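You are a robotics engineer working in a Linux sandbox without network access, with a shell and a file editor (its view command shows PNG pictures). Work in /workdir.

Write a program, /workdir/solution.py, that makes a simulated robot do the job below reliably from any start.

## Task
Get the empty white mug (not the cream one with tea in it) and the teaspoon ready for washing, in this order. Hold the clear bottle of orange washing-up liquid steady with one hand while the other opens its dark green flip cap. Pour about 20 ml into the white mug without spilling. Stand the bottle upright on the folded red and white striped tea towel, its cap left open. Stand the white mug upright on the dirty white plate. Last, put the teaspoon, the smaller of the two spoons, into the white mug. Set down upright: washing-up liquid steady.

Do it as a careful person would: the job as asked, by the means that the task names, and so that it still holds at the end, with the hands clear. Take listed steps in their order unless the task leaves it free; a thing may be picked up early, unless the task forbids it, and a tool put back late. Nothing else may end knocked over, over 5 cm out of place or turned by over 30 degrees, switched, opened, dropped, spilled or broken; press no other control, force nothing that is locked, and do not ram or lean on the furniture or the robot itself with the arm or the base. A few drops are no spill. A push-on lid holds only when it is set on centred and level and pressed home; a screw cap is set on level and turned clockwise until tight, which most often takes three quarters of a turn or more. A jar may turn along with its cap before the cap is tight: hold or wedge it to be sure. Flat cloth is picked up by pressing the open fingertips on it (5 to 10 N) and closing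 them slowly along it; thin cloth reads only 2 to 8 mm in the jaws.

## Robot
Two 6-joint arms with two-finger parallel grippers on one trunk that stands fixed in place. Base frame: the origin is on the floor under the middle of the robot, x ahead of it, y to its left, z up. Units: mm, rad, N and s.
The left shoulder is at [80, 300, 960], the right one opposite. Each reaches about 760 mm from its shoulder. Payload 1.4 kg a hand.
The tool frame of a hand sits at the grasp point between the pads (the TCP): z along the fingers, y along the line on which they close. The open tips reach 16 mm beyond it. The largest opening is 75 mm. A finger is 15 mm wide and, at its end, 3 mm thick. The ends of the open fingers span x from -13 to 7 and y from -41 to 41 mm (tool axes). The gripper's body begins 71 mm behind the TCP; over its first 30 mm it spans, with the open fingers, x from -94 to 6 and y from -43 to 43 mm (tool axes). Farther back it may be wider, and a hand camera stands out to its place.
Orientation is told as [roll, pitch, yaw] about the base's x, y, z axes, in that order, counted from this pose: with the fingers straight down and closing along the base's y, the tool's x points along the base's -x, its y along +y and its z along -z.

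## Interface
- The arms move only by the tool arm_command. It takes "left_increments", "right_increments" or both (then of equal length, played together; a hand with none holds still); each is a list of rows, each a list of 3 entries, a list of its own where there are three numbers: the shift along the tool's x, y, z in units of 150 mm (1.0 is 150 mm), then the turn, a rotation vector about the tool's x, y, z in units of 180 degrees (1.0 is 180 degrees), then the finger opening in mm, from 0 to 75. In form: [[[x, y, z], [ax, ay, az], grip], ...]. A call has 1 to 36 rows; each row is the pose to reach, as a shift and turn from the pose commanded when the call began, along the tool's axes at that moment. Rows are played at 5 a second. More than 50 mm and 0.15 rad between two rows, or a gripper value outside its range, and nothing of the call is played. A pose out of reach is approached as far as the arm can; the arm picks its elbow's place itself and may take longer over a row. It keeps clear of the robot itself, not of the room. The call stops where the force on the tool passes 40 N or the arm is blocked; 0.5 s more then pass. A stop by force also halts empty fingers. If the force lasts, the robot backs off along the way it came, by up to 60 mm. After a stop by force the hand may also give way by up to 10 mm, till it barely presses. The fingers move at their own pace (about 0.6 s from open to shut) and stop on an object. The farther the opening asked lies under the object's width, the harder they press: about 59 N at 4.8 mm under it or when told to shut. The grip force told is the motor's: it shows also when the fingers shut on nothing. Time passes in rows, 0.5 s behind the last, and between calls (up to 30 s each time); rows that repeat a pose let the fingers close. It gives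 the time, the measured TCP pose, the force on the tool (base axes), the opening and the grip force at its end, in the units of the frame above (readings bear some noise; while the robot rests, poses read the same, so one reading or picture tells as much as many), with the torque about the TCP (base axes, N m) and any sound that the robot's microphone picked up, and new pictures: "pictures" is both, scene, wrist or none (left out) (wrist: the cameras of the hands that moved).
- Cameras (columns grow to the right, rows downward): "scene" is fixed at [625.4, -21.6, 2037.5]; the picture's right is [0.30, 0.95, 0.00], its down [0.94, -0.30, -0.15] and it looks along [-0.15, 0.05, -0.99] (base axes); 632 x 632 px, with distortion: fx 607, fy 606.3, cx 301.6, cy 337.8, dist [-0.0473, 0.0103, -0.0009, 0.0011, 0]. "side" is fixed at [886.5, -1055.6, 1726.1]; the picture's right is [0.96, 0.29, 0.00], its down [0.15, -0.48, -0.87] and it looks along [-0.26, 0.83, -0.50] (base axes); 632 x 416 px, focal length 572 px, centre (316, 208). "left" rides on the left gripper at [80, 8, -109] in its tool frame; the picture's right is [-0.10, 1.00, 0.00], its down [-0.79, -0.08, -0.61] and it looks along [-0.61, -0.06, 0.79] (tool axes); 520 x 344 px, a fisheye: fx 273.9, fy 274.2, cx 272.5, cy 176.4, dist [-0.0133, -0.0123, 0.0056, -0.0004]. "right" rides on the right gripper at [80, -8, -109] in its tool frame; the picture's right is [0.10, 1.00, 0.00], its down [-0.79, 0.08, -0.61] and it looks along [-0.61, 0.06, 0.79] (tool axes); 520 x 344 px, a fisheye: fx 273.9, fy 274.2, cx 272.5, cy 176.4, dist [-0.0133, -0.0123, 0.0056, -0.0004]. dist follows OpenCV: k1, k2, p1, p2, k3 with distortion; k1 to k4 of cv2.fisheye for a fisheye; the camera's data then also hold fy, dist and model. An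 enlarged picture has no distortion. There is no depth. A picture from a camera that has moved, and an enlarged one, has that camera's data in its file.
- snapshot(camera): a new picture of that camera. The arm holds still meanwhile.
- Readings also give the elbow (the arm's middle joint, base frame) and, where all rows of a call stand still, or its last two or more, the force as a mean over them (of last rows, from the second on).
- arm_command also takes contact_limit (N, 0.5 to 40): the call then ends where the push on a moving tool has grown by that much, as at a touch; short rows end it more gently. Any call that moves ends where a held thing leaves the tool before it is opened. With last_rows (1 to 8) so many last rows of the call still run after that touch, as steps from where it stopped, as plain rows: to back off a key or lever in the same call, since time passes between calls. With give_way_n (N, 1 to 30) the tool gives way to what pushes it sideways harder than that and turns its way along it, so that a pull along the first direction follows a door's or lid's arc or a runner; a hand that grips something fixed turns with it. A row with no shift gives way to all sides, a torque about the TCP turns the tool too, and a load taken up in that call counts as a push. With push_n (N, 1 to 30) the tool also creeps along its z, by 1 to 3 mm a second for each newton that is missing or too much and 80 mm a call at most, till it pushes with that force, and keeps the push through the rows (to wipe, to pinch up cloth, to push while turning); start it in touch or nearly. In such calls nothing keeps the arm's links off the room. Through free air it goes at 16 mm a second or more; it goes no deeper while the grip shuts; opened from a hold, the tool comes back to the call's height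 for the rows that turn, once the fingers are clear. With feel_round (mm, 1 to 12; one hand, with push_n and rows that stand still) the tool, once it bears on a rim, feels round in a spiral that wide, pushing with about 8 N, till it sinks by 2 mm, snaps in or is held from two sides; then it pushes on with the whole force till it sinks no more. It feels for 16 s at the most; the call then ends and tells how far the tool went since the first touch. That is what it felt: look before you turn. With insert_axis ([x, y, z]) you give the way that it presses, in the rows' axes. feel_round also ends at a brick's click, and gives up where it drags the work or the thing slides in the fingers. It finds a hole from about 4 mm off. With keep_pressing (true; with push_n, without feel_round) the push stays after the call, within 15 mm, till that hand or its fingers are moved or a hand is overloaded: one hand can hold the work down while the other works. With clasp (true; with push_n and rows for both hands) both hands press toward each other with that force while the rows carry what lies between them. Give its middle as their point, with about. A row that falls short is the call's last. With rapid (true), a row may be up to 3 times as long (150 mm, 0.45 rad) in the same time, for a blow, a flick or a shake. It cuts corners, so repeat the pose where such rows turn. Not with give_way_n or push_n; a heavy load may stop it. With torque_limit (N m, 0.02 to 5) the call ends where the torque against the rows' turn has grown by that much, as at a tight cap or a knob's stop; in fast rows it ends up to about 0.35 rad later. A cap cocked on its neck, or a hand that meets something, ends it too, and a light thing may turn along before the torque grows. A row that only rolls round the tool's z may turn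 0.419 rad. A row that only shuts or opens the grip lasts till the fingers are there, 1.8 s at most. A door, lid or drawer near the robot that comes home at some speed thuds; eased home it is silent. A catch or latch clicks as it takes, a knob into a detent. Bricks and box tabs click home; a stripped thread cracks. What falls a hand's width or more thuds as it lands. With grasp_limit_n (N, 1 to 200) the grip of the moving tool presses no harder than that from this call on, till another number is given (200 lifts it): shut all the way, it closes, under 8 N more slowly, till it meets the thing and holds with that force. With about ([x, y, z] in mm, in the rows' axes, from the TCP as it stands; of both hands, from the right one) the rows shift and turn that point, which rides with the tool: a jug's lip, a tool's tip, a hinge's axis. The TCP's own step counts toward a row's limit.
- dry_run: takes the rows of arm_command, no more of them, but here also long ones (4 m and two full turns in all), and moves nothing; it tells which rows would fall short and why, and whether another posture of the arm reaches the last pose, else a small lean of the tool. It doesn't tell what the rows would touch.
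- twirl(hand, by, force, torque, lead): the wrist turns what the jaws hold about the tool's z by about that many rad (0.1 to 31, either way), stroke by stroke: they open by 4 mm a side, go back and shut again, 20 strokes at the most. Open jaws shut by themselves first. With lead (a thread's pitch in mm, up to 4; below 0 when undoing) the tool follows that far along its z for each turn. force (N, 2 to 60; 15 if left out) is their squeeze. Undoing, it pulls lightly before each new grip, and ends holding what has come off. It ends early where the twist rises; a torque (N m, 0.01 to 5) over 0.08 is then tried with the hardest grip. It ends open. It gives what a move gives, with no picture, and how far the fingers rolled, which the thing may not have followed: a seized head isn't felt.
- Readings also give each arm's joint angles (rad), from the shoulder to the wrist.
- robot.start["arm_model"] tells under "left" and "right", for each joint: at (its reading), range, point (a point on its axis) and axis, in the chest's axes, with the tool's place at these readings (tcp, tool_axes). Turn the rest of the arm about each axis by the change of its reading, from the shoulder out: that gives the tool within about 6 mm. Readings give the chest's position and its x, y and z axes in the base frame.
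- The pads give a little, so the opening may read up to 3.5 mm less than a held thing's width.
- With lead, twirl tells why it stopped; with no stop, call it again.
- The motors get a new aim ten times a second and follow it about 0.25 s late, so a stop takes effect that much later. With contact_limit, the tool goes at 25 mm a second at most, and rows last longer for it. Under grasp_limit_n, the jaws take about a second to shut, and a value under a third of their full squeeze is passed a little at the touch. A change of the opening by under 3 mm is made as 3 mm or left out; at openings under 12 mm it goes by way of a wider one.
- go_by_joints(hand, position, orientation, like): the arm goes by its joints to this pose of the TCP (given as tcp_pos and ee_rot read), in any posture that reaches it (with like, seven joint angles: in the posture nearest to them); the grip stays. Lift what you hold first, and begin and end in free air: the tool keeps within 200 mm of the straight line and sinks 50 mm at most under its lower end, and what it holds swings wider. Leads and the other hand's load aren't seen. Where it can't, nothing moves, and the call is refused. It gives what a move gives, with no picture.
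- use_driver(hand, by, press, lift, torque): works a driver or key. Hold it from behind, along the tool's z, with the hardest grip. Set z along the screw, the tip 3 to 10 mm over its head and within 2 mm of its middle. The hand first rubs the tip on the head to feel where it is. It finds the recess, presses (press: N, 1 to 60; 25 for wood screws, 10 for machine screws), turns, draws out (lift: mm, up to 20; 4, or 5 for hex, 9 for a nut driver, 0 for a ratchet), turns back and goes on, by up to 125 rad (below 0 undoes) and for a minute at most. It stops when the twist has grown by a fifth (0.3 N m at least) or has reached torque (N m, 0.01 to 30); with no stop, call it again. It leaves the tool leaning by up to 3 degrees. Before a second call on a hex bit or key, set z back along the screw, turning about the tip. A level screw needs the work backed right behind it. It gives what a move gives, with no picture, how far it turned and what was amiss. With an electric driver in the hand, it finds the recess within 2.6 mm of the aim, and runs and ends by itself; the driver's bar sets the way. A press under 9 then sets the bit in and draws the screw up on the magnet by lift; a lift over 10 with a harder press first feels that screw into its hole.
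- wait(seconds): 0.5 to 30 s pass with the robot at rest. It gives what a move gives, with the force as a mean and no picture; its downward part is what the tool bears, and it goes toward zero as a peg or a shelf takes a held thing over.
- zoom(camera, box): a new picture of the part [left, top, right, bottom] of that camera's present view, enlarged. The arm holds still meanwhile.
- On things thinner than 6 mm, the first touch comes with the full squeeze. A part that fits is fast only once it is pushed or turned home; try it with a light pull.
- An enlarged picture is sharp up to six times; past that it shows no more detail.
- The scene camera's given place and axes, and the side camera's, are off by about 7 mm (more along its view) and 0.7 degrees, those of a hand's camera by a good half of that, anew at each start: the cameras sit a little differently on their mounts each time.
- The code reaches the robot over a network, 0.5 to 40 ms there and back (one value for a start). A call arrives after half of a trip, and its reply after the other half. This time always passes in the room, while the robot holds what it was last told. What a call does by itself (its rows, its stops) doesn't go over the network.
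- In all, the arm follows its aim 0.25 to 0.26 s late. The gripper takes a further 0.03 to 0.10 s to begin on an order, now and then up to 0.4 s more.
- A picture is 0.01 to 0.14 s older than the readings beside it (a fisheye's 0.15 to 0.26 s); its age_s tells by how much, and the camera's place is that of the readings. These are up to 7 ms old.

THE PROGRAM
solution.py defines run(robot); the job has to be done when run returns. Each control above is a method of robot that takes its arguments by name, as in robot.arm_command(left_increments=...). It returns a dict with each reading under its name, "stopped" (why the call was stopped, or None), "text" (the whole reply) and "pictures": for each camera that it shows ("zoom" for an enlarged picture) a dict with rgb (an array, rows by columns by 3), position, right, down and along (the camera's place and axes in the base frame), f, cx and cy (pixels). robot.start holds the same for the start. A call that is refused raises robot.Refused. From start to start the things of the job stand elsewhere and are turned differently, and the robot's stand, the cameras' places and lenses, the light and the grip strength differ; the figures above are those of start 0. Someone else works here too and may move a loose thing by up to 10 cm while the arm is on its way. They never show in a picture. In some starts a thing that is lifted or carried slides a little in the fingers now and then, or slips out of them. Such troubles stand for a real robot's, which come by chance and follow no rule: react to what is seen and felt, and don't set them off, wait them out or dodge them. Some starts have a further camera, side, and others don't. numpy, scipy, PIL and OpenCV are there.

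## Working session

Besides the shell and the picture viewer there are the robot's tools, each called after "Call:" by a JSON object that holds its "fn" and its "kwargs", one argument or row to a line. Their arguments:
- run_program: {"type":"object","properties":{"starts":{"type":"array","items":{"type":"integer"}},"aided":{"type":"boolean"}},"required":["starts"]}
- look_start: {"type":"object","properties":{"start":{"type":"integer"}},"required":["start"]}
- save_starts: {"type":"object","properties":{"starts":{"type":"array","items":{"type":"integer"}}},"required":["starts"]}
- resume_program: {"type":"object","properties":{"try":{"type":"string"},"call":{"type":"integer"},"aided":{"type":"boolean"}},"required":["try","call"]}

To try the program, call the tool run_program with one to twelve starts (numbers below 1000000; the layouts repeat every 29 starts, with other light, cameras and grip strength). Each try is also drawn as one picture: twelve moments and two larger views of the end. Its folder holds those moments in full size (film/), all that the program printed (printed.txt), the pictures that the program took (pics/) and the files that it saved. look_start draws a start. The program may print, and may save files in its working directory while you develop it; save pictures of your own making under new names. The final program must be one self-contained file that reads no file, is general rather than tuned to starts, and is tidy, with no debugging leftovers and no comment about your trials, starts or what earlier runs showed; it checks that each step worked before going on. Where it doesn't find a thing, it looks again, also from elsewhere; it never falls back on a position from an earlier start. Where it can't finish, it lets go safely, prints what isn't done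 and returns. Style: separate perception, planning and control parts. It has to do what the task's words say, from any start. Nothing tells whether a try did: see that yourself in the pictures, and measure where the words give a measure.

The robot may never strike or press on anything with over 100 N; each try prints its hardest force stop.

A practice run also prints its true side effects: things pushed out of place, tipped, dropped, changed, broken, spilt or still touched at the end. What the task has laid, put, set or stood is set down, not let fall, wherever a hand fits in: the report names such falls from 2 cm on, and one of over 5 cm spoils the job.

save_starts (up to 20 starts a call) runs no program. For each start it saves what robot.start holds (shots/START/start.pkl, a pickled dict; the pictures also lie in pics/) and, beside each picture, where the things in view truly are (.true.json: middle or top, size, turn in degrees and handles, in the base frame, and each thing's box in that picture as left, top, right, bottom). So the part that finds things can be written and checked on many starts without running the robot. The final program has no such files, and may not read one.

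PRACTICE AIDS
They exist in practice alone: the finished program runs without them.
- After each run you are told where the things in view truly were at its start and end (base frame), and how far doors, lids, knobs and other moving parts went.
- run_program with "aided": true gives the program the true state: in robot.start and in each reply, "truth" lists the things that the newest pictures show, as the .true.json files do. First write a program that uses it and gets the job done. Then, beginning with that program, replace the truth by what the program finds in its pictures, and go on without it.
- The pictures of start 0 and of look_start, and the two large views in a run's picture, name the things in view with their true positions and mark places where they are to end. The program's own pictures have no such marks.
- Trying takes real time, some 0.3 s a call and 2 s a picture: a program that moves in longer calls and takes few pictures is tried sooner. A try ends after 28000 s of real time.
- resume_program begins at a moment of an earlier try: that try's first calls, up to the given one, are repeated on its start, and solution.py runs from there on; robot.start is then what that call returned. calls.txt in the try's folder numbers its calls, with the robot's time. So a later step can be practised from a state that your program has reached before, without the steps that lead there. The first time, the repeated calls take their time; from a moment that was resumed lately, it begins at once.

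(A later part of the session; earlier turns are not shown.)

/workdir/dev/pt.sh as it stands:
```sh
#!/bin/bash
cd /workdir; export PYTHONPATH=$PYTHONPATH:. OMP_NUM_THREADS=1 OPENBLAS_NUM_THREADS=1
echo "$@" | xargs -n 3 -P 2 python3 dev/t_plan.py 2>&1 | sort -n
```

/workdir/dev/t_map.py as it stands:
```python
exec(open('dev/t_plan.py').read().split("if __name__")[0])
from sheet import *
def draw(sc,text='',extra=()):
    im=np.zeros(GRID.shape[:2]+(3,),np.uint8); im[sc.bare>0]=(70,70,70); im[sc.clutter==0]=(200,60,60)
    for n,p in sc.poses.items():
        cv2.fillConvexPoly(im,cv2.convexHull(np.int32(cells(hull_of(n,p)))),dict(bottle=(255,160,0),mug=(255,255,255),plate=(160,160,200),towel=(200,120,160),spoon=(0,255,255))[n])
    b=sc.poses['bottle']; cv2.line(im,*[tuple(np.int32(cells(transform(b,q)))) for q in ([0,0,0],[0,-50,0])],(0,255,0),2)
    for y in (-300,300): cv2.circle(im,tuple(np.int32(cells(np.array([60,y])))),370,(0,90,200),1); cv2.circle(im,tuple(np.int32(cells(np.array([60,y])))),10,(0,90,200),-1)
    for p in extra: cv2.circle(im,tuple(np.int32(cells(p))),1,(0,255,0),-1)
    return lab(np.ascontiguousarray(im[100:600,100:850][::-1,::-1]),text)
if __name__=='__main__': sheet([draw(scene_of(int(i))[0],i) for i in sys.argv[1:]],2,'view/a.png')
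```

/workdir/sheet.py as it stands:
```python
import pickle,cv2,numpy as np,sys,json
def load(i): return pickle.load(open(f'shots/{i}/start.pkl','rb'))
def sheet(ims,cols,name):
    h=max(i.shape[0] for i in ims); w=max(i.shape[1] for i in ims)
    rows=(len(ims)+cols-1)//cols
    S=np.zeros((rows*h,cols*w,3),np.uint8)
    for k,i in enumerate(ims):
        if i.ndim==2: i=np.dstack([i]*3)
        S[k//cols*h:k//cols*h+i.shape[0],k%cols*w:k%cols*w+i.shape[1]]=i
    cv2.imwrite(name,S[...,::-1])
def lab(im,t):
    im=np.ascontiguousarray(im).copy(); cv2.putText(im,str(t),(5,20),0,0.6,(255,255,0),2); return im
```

View /workdir/view/a.png

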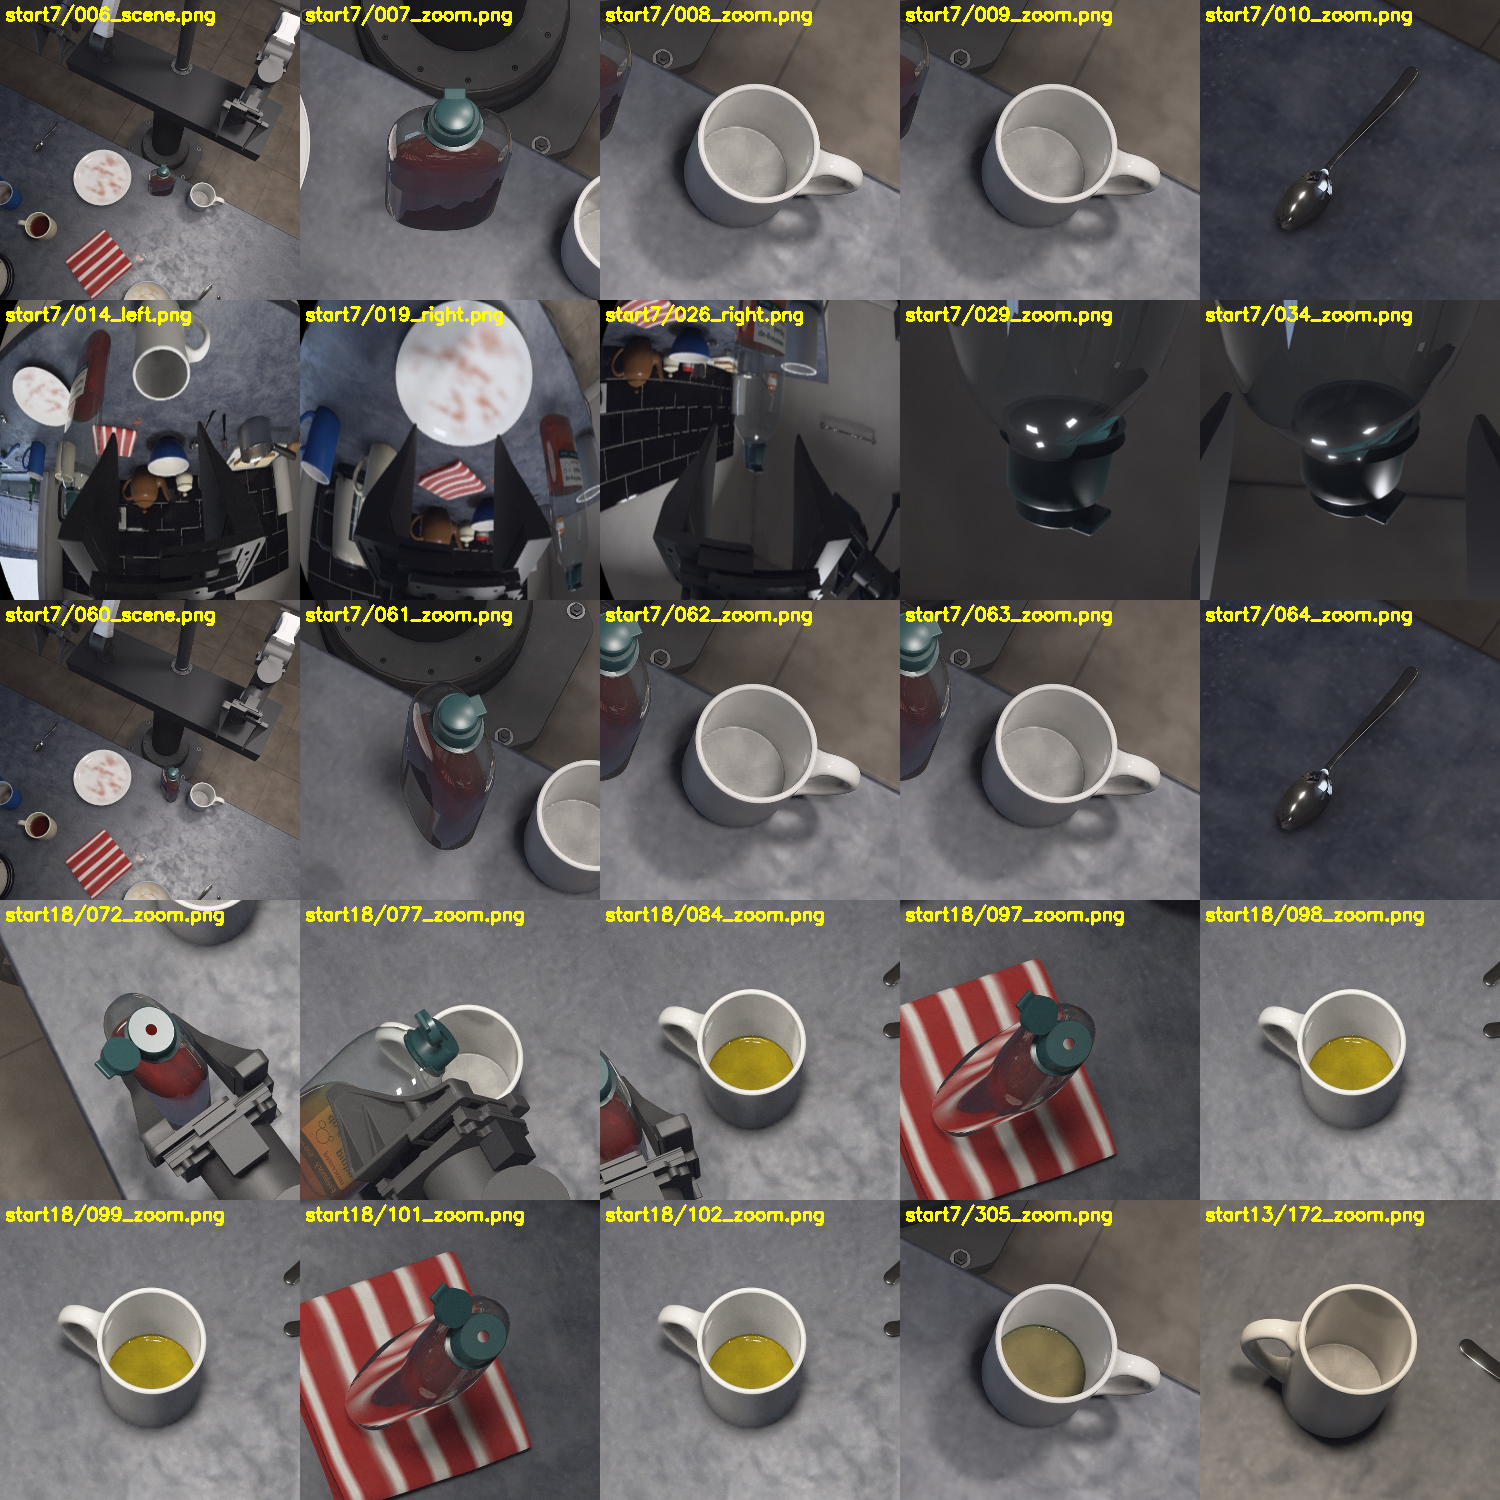

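```bash
cd /workdir; for i in 7 18 13; do cp runs/029_start$i/scene.pkl scenes/sc$i.pkl; done; for i in 5 14 17; do cp runs/028_start$i/scene.pkl scenes/sc$i.pkl; done; dev/pt.sh 7 18 13 5 14 17; export PYTHONPATH=$PYTHONPATH:.; python3 dev/t_map.py 13 18 5 17
```

```text
5  R:b y-5 p0 r0 NECK at(526,112,122) L:b y-57 p0 r0 [2.3] at(460,52,105) [1.7] [2.8] ON-0| L:m y-37 p29 r0 [2.5] ON-0| R:s y14 p55 r0 x-33 s0 IN lean10 h12 y-39 p41 r-170 [1.6] 8s
7  R:b y89 p0 r0 NECK at(484,178,-135) R:b y44 p0 r0 [2.1] at(526,148,-90) at(526,148,-174) L:b y5 p0 r0 [1.8] [2.6] ON-2| L:m y-45 p39 r0 [2.7] ON-0| R:s y-2 p54 r0 x-33 s0 IN lean10 h12 y-23 p31 r-168 [1.2] 6s
13  R:b y69 p0 r0 [1.8] at(514,46,87) FAIL no hold on the bottle would serve 5s
14  R:b y46 p0 r0 [2.3] at(436,112,-89) [1.7] [2.4] ON-5| L:m y-32 p49 r0 at(484,-38,-151) R:m y18 p59 r0 [2.8] ON-0| R:s y-7 p79 r0 x-39 s0 IN lean10 h12 y0 p0 r0 [2.0] 4s
17  R:b y40 p0 r0 [2.0] at(520,124,85) [1.7] [2.5] ON-0| L:m y-28 p30 r0 [2.6] ON-0| R:s y-66 p53 r17 x-33 s10 at(484,-434,76) R:s y-24 p79 r78 x-33 s10 IN lean10 h12 y24 p7 r-3 [2.3] 5s
18  R:b y-23 p0 r0 [1.4] at(520,-194,66) [2.0] [2.5] ON-0| R:m y-6 p29 r0 [2.5] ON-0| R:s y-54 p55 r0 x-33 s0 IN lean0 h12 y0 p35 r180 [1.7] 3s
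```

View /workdir/view/a.png

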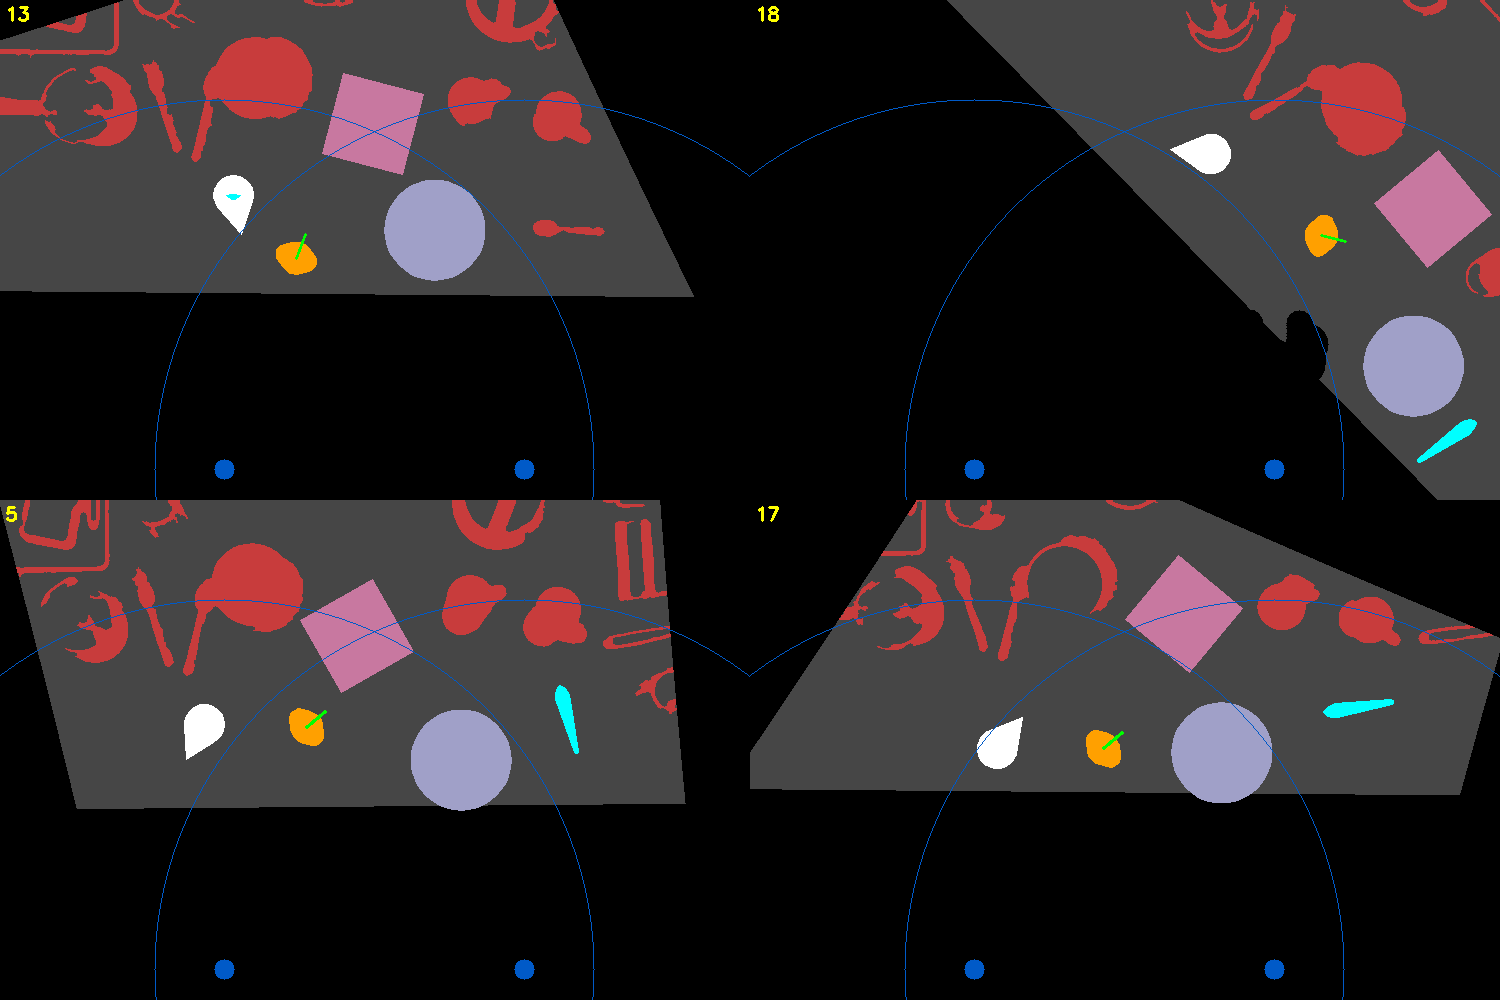

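```bash
cd /workdir && wc -l src/* dev/*.py && cat mk.sh && cat src/10_head.py
```

```text
   188 src/10_head.py
   670 src/20_perception.py
   403 src/30_planning.py
   154 src/40_control.py
   278 src/50_job.py
    16 dev/c1.py
    21 dev/c2.py
    28 dev/e1.py
    19 dev/e2.py
    21 dev/e3.py
    32 dev/e4.py
    22 dev/e5.py
    23 dev/e6.py
    21 dev/e7.py
    12 dev/e8.py
    17 dev/handview.py
    94 dev/harness.py
    18 dev/layouts.py
   107 dev/lib0.py
    12 dev/looks.py
    29 dev/s1.py
    18 dev/show.py
    18 dev/t_cl.py
    39 dev/t_geo.py
    11 dev/t_map.py
    11 dev/t_mug.py
    57 dev/t_plan.py
    23 dev/t_scene.py
  2362 total
#!/bin/bash
# mk.sh [dev files...]: builds solution.py
cd /workdir; cat src/10_head.py src/20_perception.py src/30_planning.py src/40_control.py src/50_job.py > solution.py
for f in "$@"; do cat dev/$f.py >> solution.py; done; python3 -c "import ast;ast.parse(open('solution.py').read())"
"""Get the white mug and the teaspoon ready for washing.

The file has five parts: geometry, perception, planning, control and the job itself.
Lengths are in mm, angles in rad and forces in N. A pose is a 4x4 matrix in the base frame as the
scene camera measures it; each arm's model is shifted into that frame by what its hand camera sees.
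"""
from dataclasses import dataclass, field, replace
from functools import cached_property
from itertools import product

import cv2
import numpy as np
from scipy import ndimage
from scipy.sparse.csgraph import dijkstra
from scipy.spatial.transform import Rotation

# ======================================================================================
# Geometry: the things, poses and the arms' kinematics
# ======================================================================================

rad = np.radians
UP = np.array([0.0, 0.0, 1.0])
WORKTOP = 900.0

# A thing's frame has its origin where it stands. Its x runs along the bottle's wide side (the
# cap's tab is toward -y, the hinge toward +y), toward the mug's handle or toward the spoon's bowl.
BOTTLE_SECTIONS = ((41.4, 22.4, 4.0), (41.4, 22.4, 162.5), (37.0, 20.3, 178.0))
BOTTLE_THICKNESS = 44.6
FLANGE_RADIUS, COLLAR_RADIUS, COLLAR_FOOT, COLLAR_TOP = 18.2, 15.3, 194.5, 213.5
LID_RADIUS, LID_TOP, HINGE_OFFSET = 12.5, 222.2, 14.0
TAB_REACH, TAB_HALF_WIDTH = 15.8, 6.3
MUG_RADIUS, MUG_BORE, MUG_HEIGHT, MUG_FLOOR = 39.4, 36.1, 95.0, 6.0
PLATE_RADIUS, PLATE_RIM, PLATE_WELL = 100.0, 19.0, 6.0
TOWEL_SIDE, TOWEL_HEIGHT = 160.0, 16.0
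SPOON_LENGTH = 140.0
SUPPORT_HEIGHT = {"towel": TOWEL_HEIGHT, "plate": PLATE_WELL}
PARKED = np.array([0.0, -0.7, 1.9, 0.75, np.pi / 2, 0.0])


class Trouble(Exception):
    """A step did not go as planned."""


def shift(x=0.0, y=0.0, z=0.0):
    """Translations; the arguments broadcast."""
    x, y, z = np.broadcast_arrays(x, y, z)
    pose = np.zeros(x.shape + (4, 4)) + np.eye(4)
    pose[..., 0, 3], pose[..., 1, 3], pose[..., 2, 3] = x, y, z
    return pose


def turn(axis, angle):
    """Rotations about the axis "x", "y" or "z"."""
    i, j = {"x": (1, 2), "y": (2, 0), "z": (0, 1)}[axis]
    pose = np.zeros(np.shape(angle) + (4, 4)) + np.eye(4)
    pose[..., i, i] = pose[..., j, j] = np.cos(angle)
    pose[..., j, i], pose[..., i, j] = np.sin(angle), -np.sin(angle)
    return pose


def standing(x, y, yaw=0.0, z=WORKTOP):
    return shift(x, y, z) @ turn("z", yaw)


def pointing(yaw, pitch):
    """Orientation of a hand whose fingers point toward yaw and downward by pitch."""
    return turn("z", yaw) @ turn("y", np.pi / 2 + np.asarray(pitch))


def inverse(pose):
    return np.linalg.inv(pose)


def place_of(pose):
    return pose[..., :3, 3]


def yaw_of(pose):
    return np.arctan2(pose[..., 1, 0], pose[..., 0, 0])


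def transform(pose, points):
    """Points of a pose's frame in the outer frame."""
    points = np.asarray(points, float)
    if points.ndim == 1:
        return pose[..., :3, :3] @ points + pose[..., :3, 3]
    return points @ np.swapaxes(pose[..., :3, :3], -1, -2) + pose[..., None, :3, 3]


def wrap(angle):
    return (angle + np.pi) % (2 * np.pi) - np.pi


def length(vectors):
    return np.linalg.norm(vectors, axis=-1)


def rotation_vector(pose):
    return Rotation.from_matrix(pose[..., :3, :3]).as_rotvec()


def nudged(pose, centre, twists):
    """A pose after a shift and a turn about a centre, both in the outer frame's axes: [..., 6]."""
    moves = shift(*np.moveaxis(centre + twists[..., :3], -1, 0))
    moves[..., :3, :3] = Rotation.from_rotvec(twists[..., 3:]).as_matrix()
    return moves @ shift(*-centre) @ pose


def straight(start, end):
    """Closely spaced poses on the straight way from one pose to another."""
    spin = rotation_vector(inverse(start) @ end)
    step = place_of(end) - place_of(start)
    share = np.linspace(0, 1, 2 + int(max(length(step) / 8, length(spin) / 0.05)))[:, None]
    poses = shift(*(place_of(start) + share * step).T)
    poses[:, :3, :3] = start[:3, :3] @ Rotation.from_rotvec(share * spin).as_matrix()
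    return poses


def through(*poses):
    return np.concatenate([straight(a, b) for a, b in zip(poses, poses[1:])])


class Kinematics:
    """One arm: a swivel, three parallel bends, a sideways tilt of the wrist and a roll."""

    LIMITS = np.array([[-2.583, -1.536, 0.035, -1.536, 0.035, -2.059],
                       [3.019, 2.059, 3.054, 1.536, 3.107, 2.059]])
    SHOULDER, UPPER_ARM, FOREARM, FOREARM_KINK, WRIST = 20.0, 264.0, 252.24, 0.2402, 73.9
    TOOL = shift(43.8, 0.0, 166.4)
    LEAST_ELBOW_BEND, MOST_WRIST_TILT = 0.22, rad(76)

    def __init__(self, side, chest):
        self.side = side
        self.sign = -1 if side == "left" else 1
        self.mount = np.asarray(chest, float) + [60.0, -300.0 * self.sign, 0.0]
        self.offset, self.zero = np.zeros(3), np.zeros(6)

    @property
    def origin(self):
        return self.mount + self.offset

    def frames(self, joints):
        """The frame behind each joint, and last the tool's."""
        swivel, shoulder, elbow, bend, tilt, roll = np.moveaxis(joints + self.zero, -1, 0)
        links = [turn("z", self.sign * swivel),
                 shift(self.SHOULDER) @ turn("y", shoulder),
                 shift(z=self.UPPER_ARM) @ turn("y", elbow - self.FOREARM_KINK),
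                 shift(z=self.FOREARM) @ turn("y", bend + self.FOREARM_KINK),
                 shift(z=self.WRIST) @ turn("x", self.sign * (tilt - np.pi / 2)),
                 turn("z", self.sign * roll),
                 self.TOOL]
        frames = [shift(*self.origin)]
        for link in links:
            frames.append(frames[-1] @ link)
        return frames[1:]

    def pose(self, joints):
        return self.frames(joints)[-1]

    def solve(self, pose):
        """Joint angles for tool poses, and their slack to the nearest limit (below 0: out of reach)."""
        wrist = place_of(pose @ inverse(self.TOOL)) - self.origin
        swivel = np.arctan2(wrist[..., 1], wrist[..., 0])
        local = turn("z", -swivel) @ pose
        tilt = -np.arcsin(np.clip(local[..., 1, 2], -1, 1))
        roll = np.arctan2(local[..., 1, 0], local[..., 1, 1])
        slope = np.arctan2(local[..., 0, 2], local[..., 2, 2]) % (2 * np.pi)
        out = length(wrist[..., :2]) - self.SHOULDER - self.WRIST * np.sin(slope)
        rise = wrist[..., 2] - self.WRIST * np.cos(slope)
        upper, fore = self.UPPER_ARM, self.FOREARM
        elbow = np.arccos(np.clip((out ** 2 + rise ** 2 - upper ** 2 - fore ** 2) / (2 * upper * fore), -1, 1))
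        shoulder = np.arctan2(out, rise) - np.arctan2(fore * np.sin(elbow), upper + fore * np.cos(elbow))
        joints = np.stack([self.sign * swivel, shoulder, elbow + self.FOREARM_KINK,
                           slope - shoulder - elbow - self.FOREARM_KINK,
                           np.pi / 2 + self.sign * tilt, self.sign * roll], -1) - self.zero
        slack = np.minimum(joints - self.LIMITS[0], self.LIMITS[1] - joints).min(-1)
        return joints, np.minimum.reduce([slack, elbow - self.LEAST_ELBOW_BEND, self.MOST_WRIST_TILT - abs(tilt)])

    def jacobian(self, joints, point):
        """How a point that rides with the tool moves and turns with each joint: [..., joint, 6]."""
        frames = self.frames(joints)
        point = transform(frames[-1], point)
        signs = [self.sign, 1, 1, 1, self.sign, self.sign]
        axes = [sign * frame[..., :3, column] for frame, column, sign in zip(frames, (2, 1, 1, 1, 0, 2), signs)]
        return np.stack([np.concatenate([np.cross(axis, point - place_of(frame)), axis], -1)
                         for frame, axis in zip(frames, axes)], -2)
```

```bash
cd /workdir && sed -n 1,420p src/20_perception.py
```

```text
# ======================================================================================
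# Perception: finding the things in pictures
# ======================================================================================

CELL, OUTLINE_ERROR = 2.0, 0.35
GRID = np.stack(np.meshgrid(np.arange(-200, 1000, CELL), np.arange(-950, 950, CELL), indexing="ij"), -1)


def camera_pose(picture):
    pose = shift(*picture["position"])
    pose[:3, :3] = np.transpose([picture["right"], picture["down"], picture["along"]])
    return pose


def look_up(image, pixels, border=cv2.BORDER_REPLICATE):
    """Interpolated values of an image at pixels [..., (column, row)]."""
    count = pixels.size // 2
    maps = np.zeros((count // 1024 + 1, 1024, 2), np.float32)
    maps.reshape(-1, 2)[:count] = pixels.reshape(-1, 2)
    values = cv2.remap(image, maps, None, cv2.INTER_LINEAR, borderMode=border)
    return values.reshape(-1, *image.shape[2:])[:count].reshape(pixels.shape[:-1] + image.shape[2:])


def blur(image, sigma):
    return cv2.GaussianBlur(np.asarray(image, np.float32), (0, 0), sigma)


def gradients(image):
    return [cv2.Sobel(image, cv2.CV_32F, *order) / 8 for order in ((1, 0), (0, 1))]


def disc(radius):
    return cv2.getStructuringElement(cv2.MORPH_ELLIPSE, (2 * int(radius / CELL) + 1,) * 2)


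def brightness(colour):
    return colour.mean(-1)


def tealness(colour):
    return colour[..., 1] - colour[..., 0] - abs(colour[..., 1] - colour[..., 2])


def redness(colour):
    return colour[..., 0] - colour[..., 1:].max(-1)


def warmth(colour):
    return colour[..., 0] - colour[..., 2]


def middle_of(outline, pose):
    return transform(pose, outline.mean((0, 1)))


def spread(sideways, upward=0.0, yaw=0.0, tilt=0.0):
    """The covariance of a twist."""
    return np.diag(np.maximum([sideways, sideways, upward, tilt, tilt, yaw], 1e-6) ** 2)


@dataclass
class Sighting:
    """A thing's pose as fitted, and the twist about centre that led there from the pose expected."""
    pose: np.ndarray
    score: float
    centre: np.ndarray = None
    twist: np.ndarray = None
    information: np.ndarray = None
    lid: float = None


class View:
    """A picture, in logarithmic colours, with the camera that took it."""

    def __init__(self, picture, camera=None):
        self.picture = picture
        self.camera = camera_pose(picture) if camera is None else camera
        self.colour = np.log(picture["rgb"].astype(np.float32) + 12)
        self.size = np.array(self.colour.shape[1::-1])
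        self.softened = {}

    def project(self, points):
        x, y, z = np.moveaxis((points - place_of(self.camera)) @ self.camera[:3, :3], -1, 0)
        model, k = self.picture.get("model"), self.picture.get("dist")
        if model == "fisheye":
            off_axis = np.hypot(x, y) + 1e-9
            angle = np.arctan2(off_axis, z)
            gain = angle * np.polyval([*k[::-1], 1], angle ** 2) / off_axis
            x, y = x * gain, y * gain
        else:
            x, y = x / np.maximum(z, 1), y / np.maximum(z, 1)
            if k is not None:
                square = np.minimum(x * x + y * y, 2)
                gain = 1 + k[0] * square + k[1] * square ** 2 + 2 * k[2] * y + 2 * k[3] * x
                x, y = x * gain + k[3] * square, y * gain + k[2] * square
        return np.stack([self.picture["cx"] + self.picture["f"] * x,
                         self.picture["cy"] + self.picture.get("fy", self.picture["f"]) * y], -1)

    def scale(self, point):
        """Pixels per mm at a point."""
        return self.picture["f"] / length(point - place_of(self.camera))

    def shows(self, points):
        pixels = self.project(points)
        return ((pixels > 1) & (pixels < self.size - 2)).all(-1)

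    def colours(self, points):
        return look_up(self.colour, self.project(points))

    def box(self, point, radius):
        """The part of the picture to enlarge for a look at a point's surroundings."""
        half = np.clip(radius * self.scale(point), self.size[0] / 12, self.size[1] / 2 - 1)
        centre = np.clip(self.project(point), half, self.size - half)
        return [int(value) for value in (*(centre - half), *(centre + half))]

    @cached_property
    def edges(self):
        """Each pixel's edge direction as a doubled angle, of length up to one."""
        across, down = gradients(blur(self.colour, 1.0))
        field = np.dstack([(down ** 2 - across ** 2).sum(-1), -2 * (across * down).sum(-1)])
        return field / ((across ** 2 + down ** 2).sum(-1, keepdims=True) + 0.035 ** 2)

    def agreement(self, outline, poses, tolerance=1.0):
        """How well an outline [n, 2, 3] lies on the picture's edges (up to one) at each of the poses."""
        if tolerance not in self.softened:
            self.softened[tolerance] = blur(self.edges, tolerance)
        start, end = (self.project(transform(poses, outline[:, i])) for i in (0, 1))
        edges = look_up(self.softened[tolerance], (start + end) / 2, cv2.BORDER_CONSTANT)
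        dx, dy = np.moveaxis(end - start, -1, 0)
        alike = (edges[..., 0] * (dx * dx - dy * dy) + edges[..., 1] * 2 * dx * dy) / (dx * dx + dy * dy + 1e-6)
        return alike.mean(-1)

    def fit(self, outline, pose, covariance):
        """Shift and turn a thing, whose twist has this covariance, till its outline lies on the edges."""
        random, draws, reach = np.random.default_rng(0), np.zeros((1, 6)), 1.4
        root, centre = np.linalg.cholesky(covariance).T, middle_of(outline, pose)
        tolerance = self.scale(centre) * np.sqrt(covariance.diagonal().max()) / 4
        for count, shrink in [(4000, 0.4)] + [(500, 0.66)] * 10:
            draws = np.vstack([draws, random.choice(draws, count) + random.normal(0, reach, (count, 6))])
            merits = self.agreement(outline, nudged(pose, centre, draws @ root), max(tolerance, 1.0))
            draws = draws[np.argsort(0.003 * (draws ** 2).sum(-1) - merits)[:25]]
            reach, tolerance = reach * shrink, tolerance * 0.7
        found = nudged(pose, centre, draws[0] @ root)
        return Sighting(found, float(self.agreement(outline, found)), centre, draws[0] @ root,
                        self.information(outline, found))

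    def information(self, outline, pose):
        """The inverse covariance of a twist that was fitted with this outline."""
        ends = self.project(transform(pose, outline.reshape(-1, 3))).reshape(-1, 2, 2)
        normals = (ends[:, 1] - ends[:, 0])[:, ::-1] * [1, -1]
        middles, centre, steps = outline.mean(1), middle_of(outline, pose), np.array([1, 1, 1, 0.01, 0.01, 0.01])
        moves = self.project(transform(nudged(pose, centre, np.diag(steps)), middles)) - ends.mean(1)
        rates = (moves * normals).sum(-1) / (length(normals) + 1e-9)
        rates /= steps[:, None] * self.scale(centre) * OUTLINE_ERROR
        return rates @ rates.T / len(outline)


# --- Outlines: short strokes along the edges that a thing shows, in its own frame


def ring(radius, height, count=48):
    angles = np.linspace(0, 2 * np.pi, count, endpoint=False)
    return np.stack([radius * np.cos(angles), radius * np.sin(angles), np.full(count, float(height))], -1)


def bottle_body():
    oval = np.sign(ring(1, 1)) * abs(ring(1, 1)) ** 0.8
    return np.vstack([oval * section for section in BOTTLE_SECTIONS])


def strokes(corners, count, closed=True, drawn=np.asarray):
    """A chain of corners cut into strokes that are equally long as drawn."""
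    corners = np.array([*corners, corners[0]] if closed else corners, float)
    along = np.concatenate([[0], np.cumsum(length(np.diff(drawn(corners), axis=0)))])
    points = np.stack([np.interp(np.linspace(0, along[-1], count + 1), along, axis) for axis in corners.T], -1)
    return np.stack([points[:-1], points[1:]], 1)


def silhouette(view, pose, points, count):
    """The outline of a convex body."""
    def drawn(corners):
        return view.project(transform(pose, corners)).astype(np.float32)
    return strokes(points[cv2.convexHull(drawn(points), returnPoints=False).ravel()], count, drawn=drawn)


def hinged(angle):
    """The lid's motion in the bottle's frame."""
    return shift(0, HINGE_OFFSET, COLLAR_TOP) @ turn("x", -angle) @ shift(0, -HINGE_OFFSET, -COLLAR_TOP)


def lid_outline(view, bottle, angle):
    lid = np.vstack([ring(LID_RADIUS, COLLAR_TOP), ring(LID_RADIUS, LID_TOP - 1.2)])
    return silhouette(view, bottle, transform(hinged(angle), lid), 24)


def cap_outline(view, bottle):
    """The collar as seen from above."""
    collar = np.vstack([ring(FLANGE_RADIUS, COLLAR_FOOT), ring(COLLAR_RADIUS, COLLAR_TOP)])
    return np.vstack([silhouette(view, bottle, collar, 24), strokes(ring(COLLAR_RADIUS, COLLAR_TOP), 24)])


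def bottle_outline(view, bottle, lid_angle):
    tab = [(x * TAB_HALF_WIDTH, y, LID_TOP) for x, y in ((-1, -9), (-1, -TAB_REACH), (1, -TAB_REACH), (1, -9))]
    return np.vstack([silhouette(view, bottle, bottle_body(), 40), cap_outline(view, bottle),
                      lid_outline(view, bottle, lid_angle), strokes(transform(hinged(lid_angle), tab), 32)])


def near_side(view, bottle, radius, height):
    """The half of a ring round the bottle's axis that faces the camera."""
    eye = transform(inverse(bottle), place_of(view.camera))
    return transform(turn("z", np.arctan2(eye[1], eye[0]) - rad(82.5)), ring(radius, height)[:23])


def collar_side_outline(view, bottle):
    foot, top = near_side(view, bottle, COLLAR_RADIUS, 197.8), near_side(view, bottle, 14.5, 213.9)
    return np.vstack([strokes(np.vstack([foot, top[::-1]]), 72), strokes(ring(15.7, 192.7), 30)])


def lid_side_outline(view, bottle):
    top = near_side(view, bottle, 11.9, 221.6)
    return strokes([top[0] - 4 * UP, *top, top[-1] - 4 * UP], 36, closed=False)


def flank_outline(view, bottle):
    """The two edges of the bottle's body as seen from the side."""
    eye, section = transform(inverse(bottle), place_of(view.camera)), bottle_body()[:48]
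    bearings = wrap(np.arctan2(*(section - eye).T[1::-1]) - np.arctan2(-eye[1], -eye[0]))
    return np.vstack([strokes([section[edge] + 6 * UP, section[edge] + 156 * UP], 60, closed=False)
                      for edge in (bearings.argmin(), bearings.argmax())])


def finger_outline(opening):
    corners = np.array([(7.8, 23.3, -53), (7, 7.3, -12.5), (6.5, 3.1, 14.6), (6.5, 0, 14.6), (-3.6, 0, 14.6),
                        (-16.5, 0, 0), (-36.4, 0, -33)])
    edge = strokes(corners + [0, opening / 2, 0], 60, closed=False)
    return np.vstack([edge, edge * [1, -1, 1]])


def plate_outline():
    return strokes(ring(PLATE_RADIUS - 0.5, PLATE_RIM - 1), 96)


def rim_outline():
    return np.vstack([strokes(ring(radius, MUG_HEIGHT - 1.5), 48) for radius in (MUG_RADIUS, MUG_BORE)])


def towel_corners():
    return transform(turn("z", np.pi / 4), ring(TOWEL_SIDE / np.sqrt(2), TOWEL_HEIGHT - 4, 4))


def spoon_corners():
    side = np.array([(-70, 1.5, 2), (-67, 4.4, 2), (-45, 4.4, 4), (-20, 3.6, 8), (8, 2.2, 12), (18, 2.3, 12),
                     (23, 3.6, 11), (28, 9.6, 10), (36, 13.5, 10), (45, 14.5, 10), (55, 12.8, 10), (64, 8.5, 10),
                     (70, 2.5, 10)])
    return np.vstack([side, side[::-1] * [1, -1, 1]])


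# --- The search of the whole worktop


def cells(points):
    """Where points lie in the grid, as (column, row)."""
    return ((points[..., :2] - GRID[0, 0]) / CELL)[..., ::-1]


def grid_points(height):
    return np.dstack([GRID, np.full(GRID.shape[:2], WORKTOP + height)])


def stencil(corners, yaw=0.0):
    """A shape drawn to the grid's scale, weighted by its perimeter."""
    pixels = transform(turn("z", yaw), corners)[:, 1::-1] / CELL
    half = int(length(pixels).max()) + 2
    fine = cv2.fillPoly(np.zeros((8 * half + 4,) * 2, np.float32), [np.int32((pixels + half + 0.5) * 4)], 1.0)
    shape = cv2.resize(fine, (2 * half + 1,) * 2, interpolation=cv2.INTER_AREA)
    return shape / cv2.arcLength(np.float32(pixels), True)


def match_map(feature, stencils, softness=0.05):
    """For each cell, the share of the best stencil's border along which the feature falls outward."""
    across, down = gradients(blur(feature, 0.7))
    size = np.hypot(across, down) + softness
    outflow = -gradients(across / size)[0] - gradients(down / size)[1]
    scores = np.array([cv2.filter2D(outflow, -1, shape) for shape in stencils])
    return scores.max(0), scores.argmax(0)


def peaks(scores, count):
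    """The best cells within the arms' range, at least 30 mm apart."""
    in_range = np.hypot(GRID[..., 0] - 60, abs(GRID[..., 1]) - 300) < 900
    rows, columns = np.nonzero((scores == cv2.dilate(scores, disc(30))) & in_range)
    best = np.argsort(-scores[rows, columns])[:count]
    return list(zip(rows[best], columns[best]))


def find_plate(view):
    scores, _ = match_map(brightness(view.colours(grid_points(PLATE_RIM))), [stencil(ring(PLATE_RADIUS, 0))])
    cell = peaks(scores, 1)[0]
    return Sighting(view.fit(plate_outline(), standing(*GRID[cell]), spread(3)).pose, scores[cell])


def find_towel(view):
    red = np.uint8(redness(view.colours(grid_points(TOWEL_HEIGHT - 3))) > 0.45)
    cloth = cv2.morphologyEx(red, cv2.MORPH_CLOSE, disc(14)).astype(np.float32)
    yaws = np.arange(0, np.pi / 2, rad(5))
    stencils = [stencil(towel_corners(), yaw) for yaw in yaws]
    scores, best = match_map(cloth, stencils)
    cover = np.max([cv2.filter2D(cloth, -1, shape / shape.sum()) for shape in stencils], 0)
    cell = peaks(scores / 4 + cover, 1)[0]
    return Sighting(standing(*GRID[cell], yaws[best[cell]]), cover[cell])


def spot_bottle(view, _):
    """Where the dark green cap is."""
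    teal = tealness(view.colours(grid_points(COLLAR_TOP)))
    scores = cv2.filter2D(teal.clip(0, 0.3), -1, disc(14) / disc(14).sum())
    return [standing(*GRID[cell]) for cell in peaks(scores, 1)]


def spot_mug(view, poses):
    """The rim of a mug's size that is most nearly as white as the plate's and has no dark tea inside."""
    plate_rim = transform(poses["plate"], ring(PLATE_RADIUS - 9, PLATE_RIM - 3))
    if not view.shows(plate_rim).all():
        return []
    white = np.median(view.colours(plate_rim), 0)
    band = np.vstack([ring(MUG_RADIUS + 1, 0)[[*range(48), 0]], ring(MUG_BORE - 2, 0)[[0, *range(47, -1, -1)]]])
    scores, _ = match_map(brightness(view.colours(grid_points(MUG_HEIGHT))), [stencil(band)])
    ranked = []
    for cell in peaks(scores, 8):
        mug = view.fit(strokes(ring(MUG_RADIUS, MUG_HEIGHT), 48), standing(*GRID[cell]), spread(3))
        rim, inside = (np.median(view.colours(transform(mug.pose, ring(radius, MUG_HEIGHT))), 0) - white
                       for radius in (MUG_RADIUS - 2, 16))
        dullness = max(-0.1 - brightness(rim), 0) + max(-1.1 - brightness(inside), 0)
        ranked.append((mug.score - 3 * abs(warmth(rim)) - 2 * dullness, mug.pose))
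    return [pose for merit, pose in sorted(ranked, key=lambda entry: -entry[0])[:1] if merit > 0.1]


def find_worktop(view):
    """Each cell's distance beyond the front edge: the line where the warm floor gives way to the cool stone."""
    seen = view.shows(grid_points(0))
    slope = np.stack(gradients(blur(warmth(view.colours(grid_points(0))), 2))[::-1], -1)[seen]
    fall, places = -slope / (length(slope)[:, None] + 0.01), GRID[seen]
    strong = length(fall) > 0.3
    lines = []
    for normal in ring(1, 0, 720)[np.r_[-160:160], :2]:
        votes = np.bincount((places[strong] @ normal / 4).clip(0).astype(int), fall[strong] @ normal)[40:160]
        lines.append((votes.max(), *normal, 4 * (np.argmax(votes) + 40.5)))
    _, x, y, distance = max(lines)
    return GRID @ [x, y] - distance


def along_sight(view, points, height=WORKTOP):
    """Where the lines of sight to points cross a height."""
    eye = place_of(view.camera)
    return (eye + (points - eye) * (eye[2] - height) / np.maximum(eye[2] - points[:, 2:], 1))[:, :2]


def covered(view, points):
    """The cells that a convex body hides or covers in the picture."""
    corners = cv2.convexHull(np.int32(cells(along_sight(view, points))))
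    return cv2.fillConvexPoly(np.zeros(GRID.shape[:2], np.uint8), corners, 1)


def beside(view, poses):
    """The cells in view where none of these things is seen."""
    taken = np.max([covered(view, hull_of(name, pose)) for name, pose in poses.items()], 0)
    return view.shows(grid_points(0)) & (cv2.dilate(taken, disc(12)) == 0)


def find_clutter(view, searched):
    """The searched cells that other things take up. Marks too small to be things are left out."""
    across, down = gradients(blur(view.colours(grid_points(0)), 0.8))
    steepness = np.sqrt((across ** 2 + down ** 2).sum(-1))
    grain = cv2.medianBlur(np.uint8(steepness.clip(0, 0.04) * 5000), 45) / 5000
    edges = np.uint8((steepness > np.maximum(3.6 * grain, 0.06)) & searched)
    labels, _ = ndimage.label(cv2.morphologyEx(edges, cv2.MORPH_CLOSE, disc(4)))
    spans = [max(side.stop - side.start for side in box) * CELL for box in ndimage.find_objects(labels)]
    return ndimage.binary_fill_holes(np.array([0, *spans])[labels] > 72)


def spot_spoon(view, poses):
    """The likeliest place of the teaspoon. Longer cutlery runs on beyond the shape's ends."""
    searched = beside(view, {name: pose for name, pose in poses.items() if name != "spoon"}) & (find_worktop(view) > 10)
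    colour = view.colours(grid_points(8))
    contrast = colour - cv2.medianBlur(np.uint8(colour * 45), 35) / np.float32(45)
    feature = np.minimum(abs(brightness(contrast)) + 2 * abs(warmth(contrast)), 0.45)
    yaws = np.arange(0, 2 * np.pi, rad(4))
    scores, best = match_map(feature, [stencil(spoon_corners(), yaw) for yaw in yaws])
    beyond = np.array([(x, y, 0) for x in range(76, 100, 2) for y in range(-14, 15, 2)])
    ranked = []
    for cell in peaks(scores * searched, 6):
        spoon = standing(*GRID[cell], yaws[best[cell]])
        ends = look_up(feature * searched, cells(transform(spoon @ turn("z", np.array([0, np.pi])), beyond)))
        profiles = ends.reshape(2, 12, 15).mean(1)
        running_on = (profiles[:, 3:-3].max(1) - profiles.min(1)).max()
        ranked.append((scores[cell] - running_on, spoon))
    return [pose for _, pose in sorted(ranked, key=lambda entry: -entry[0])[:1]]


# --- Close looks


def measure_bottle(view, guess):
    """The bottle's pose and its lid's angle."""
    guess = view.fit(cap_outline(view, guess), guess, spread(14)).pose
    sightings = []
    for lid in rad([0, 45, 85, 115, 145]):
        turned = guess @ turn("z", rad(np.arange(0, 360, 4)))
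        best = max(turned, key=lambda pose: view.agreement(bottle_outline(view, pose, lid), pose, 2.0))
        for pose in best @ turn("z", np.array([0, np.pi] if lid == 0 else [0])):
            sightings.append(replace(view.fit(bottle_outline(view, pose, lid), pose, spread(1, yaw=0.05)), lid=lid))
    return max(sightings, key=lambda sighting: sighting.score)


def measure_mug(view, guess):
    mug = view.fit(rim_outline(), guess, spread(5))
    turned = mug.pose @ turn("z", np.arange(0, 2 * np.pi, rad(3)))
    sides = np.vstack([strokes([(44, y, 82), (56, y, 84), (68, y, 78)], 8, closed=False) for y in (-6.5, 6.5)])
    top, left, right = (brightness(view.colours(transform(turned, sides[:8, 0] * [1, y, 1]))) for y in (0, -2, 2))
    standing_out = np.minimum(top - left, 0.4).mean(-1) + np.minimum(top - right, 0.4).mean(-1)
```

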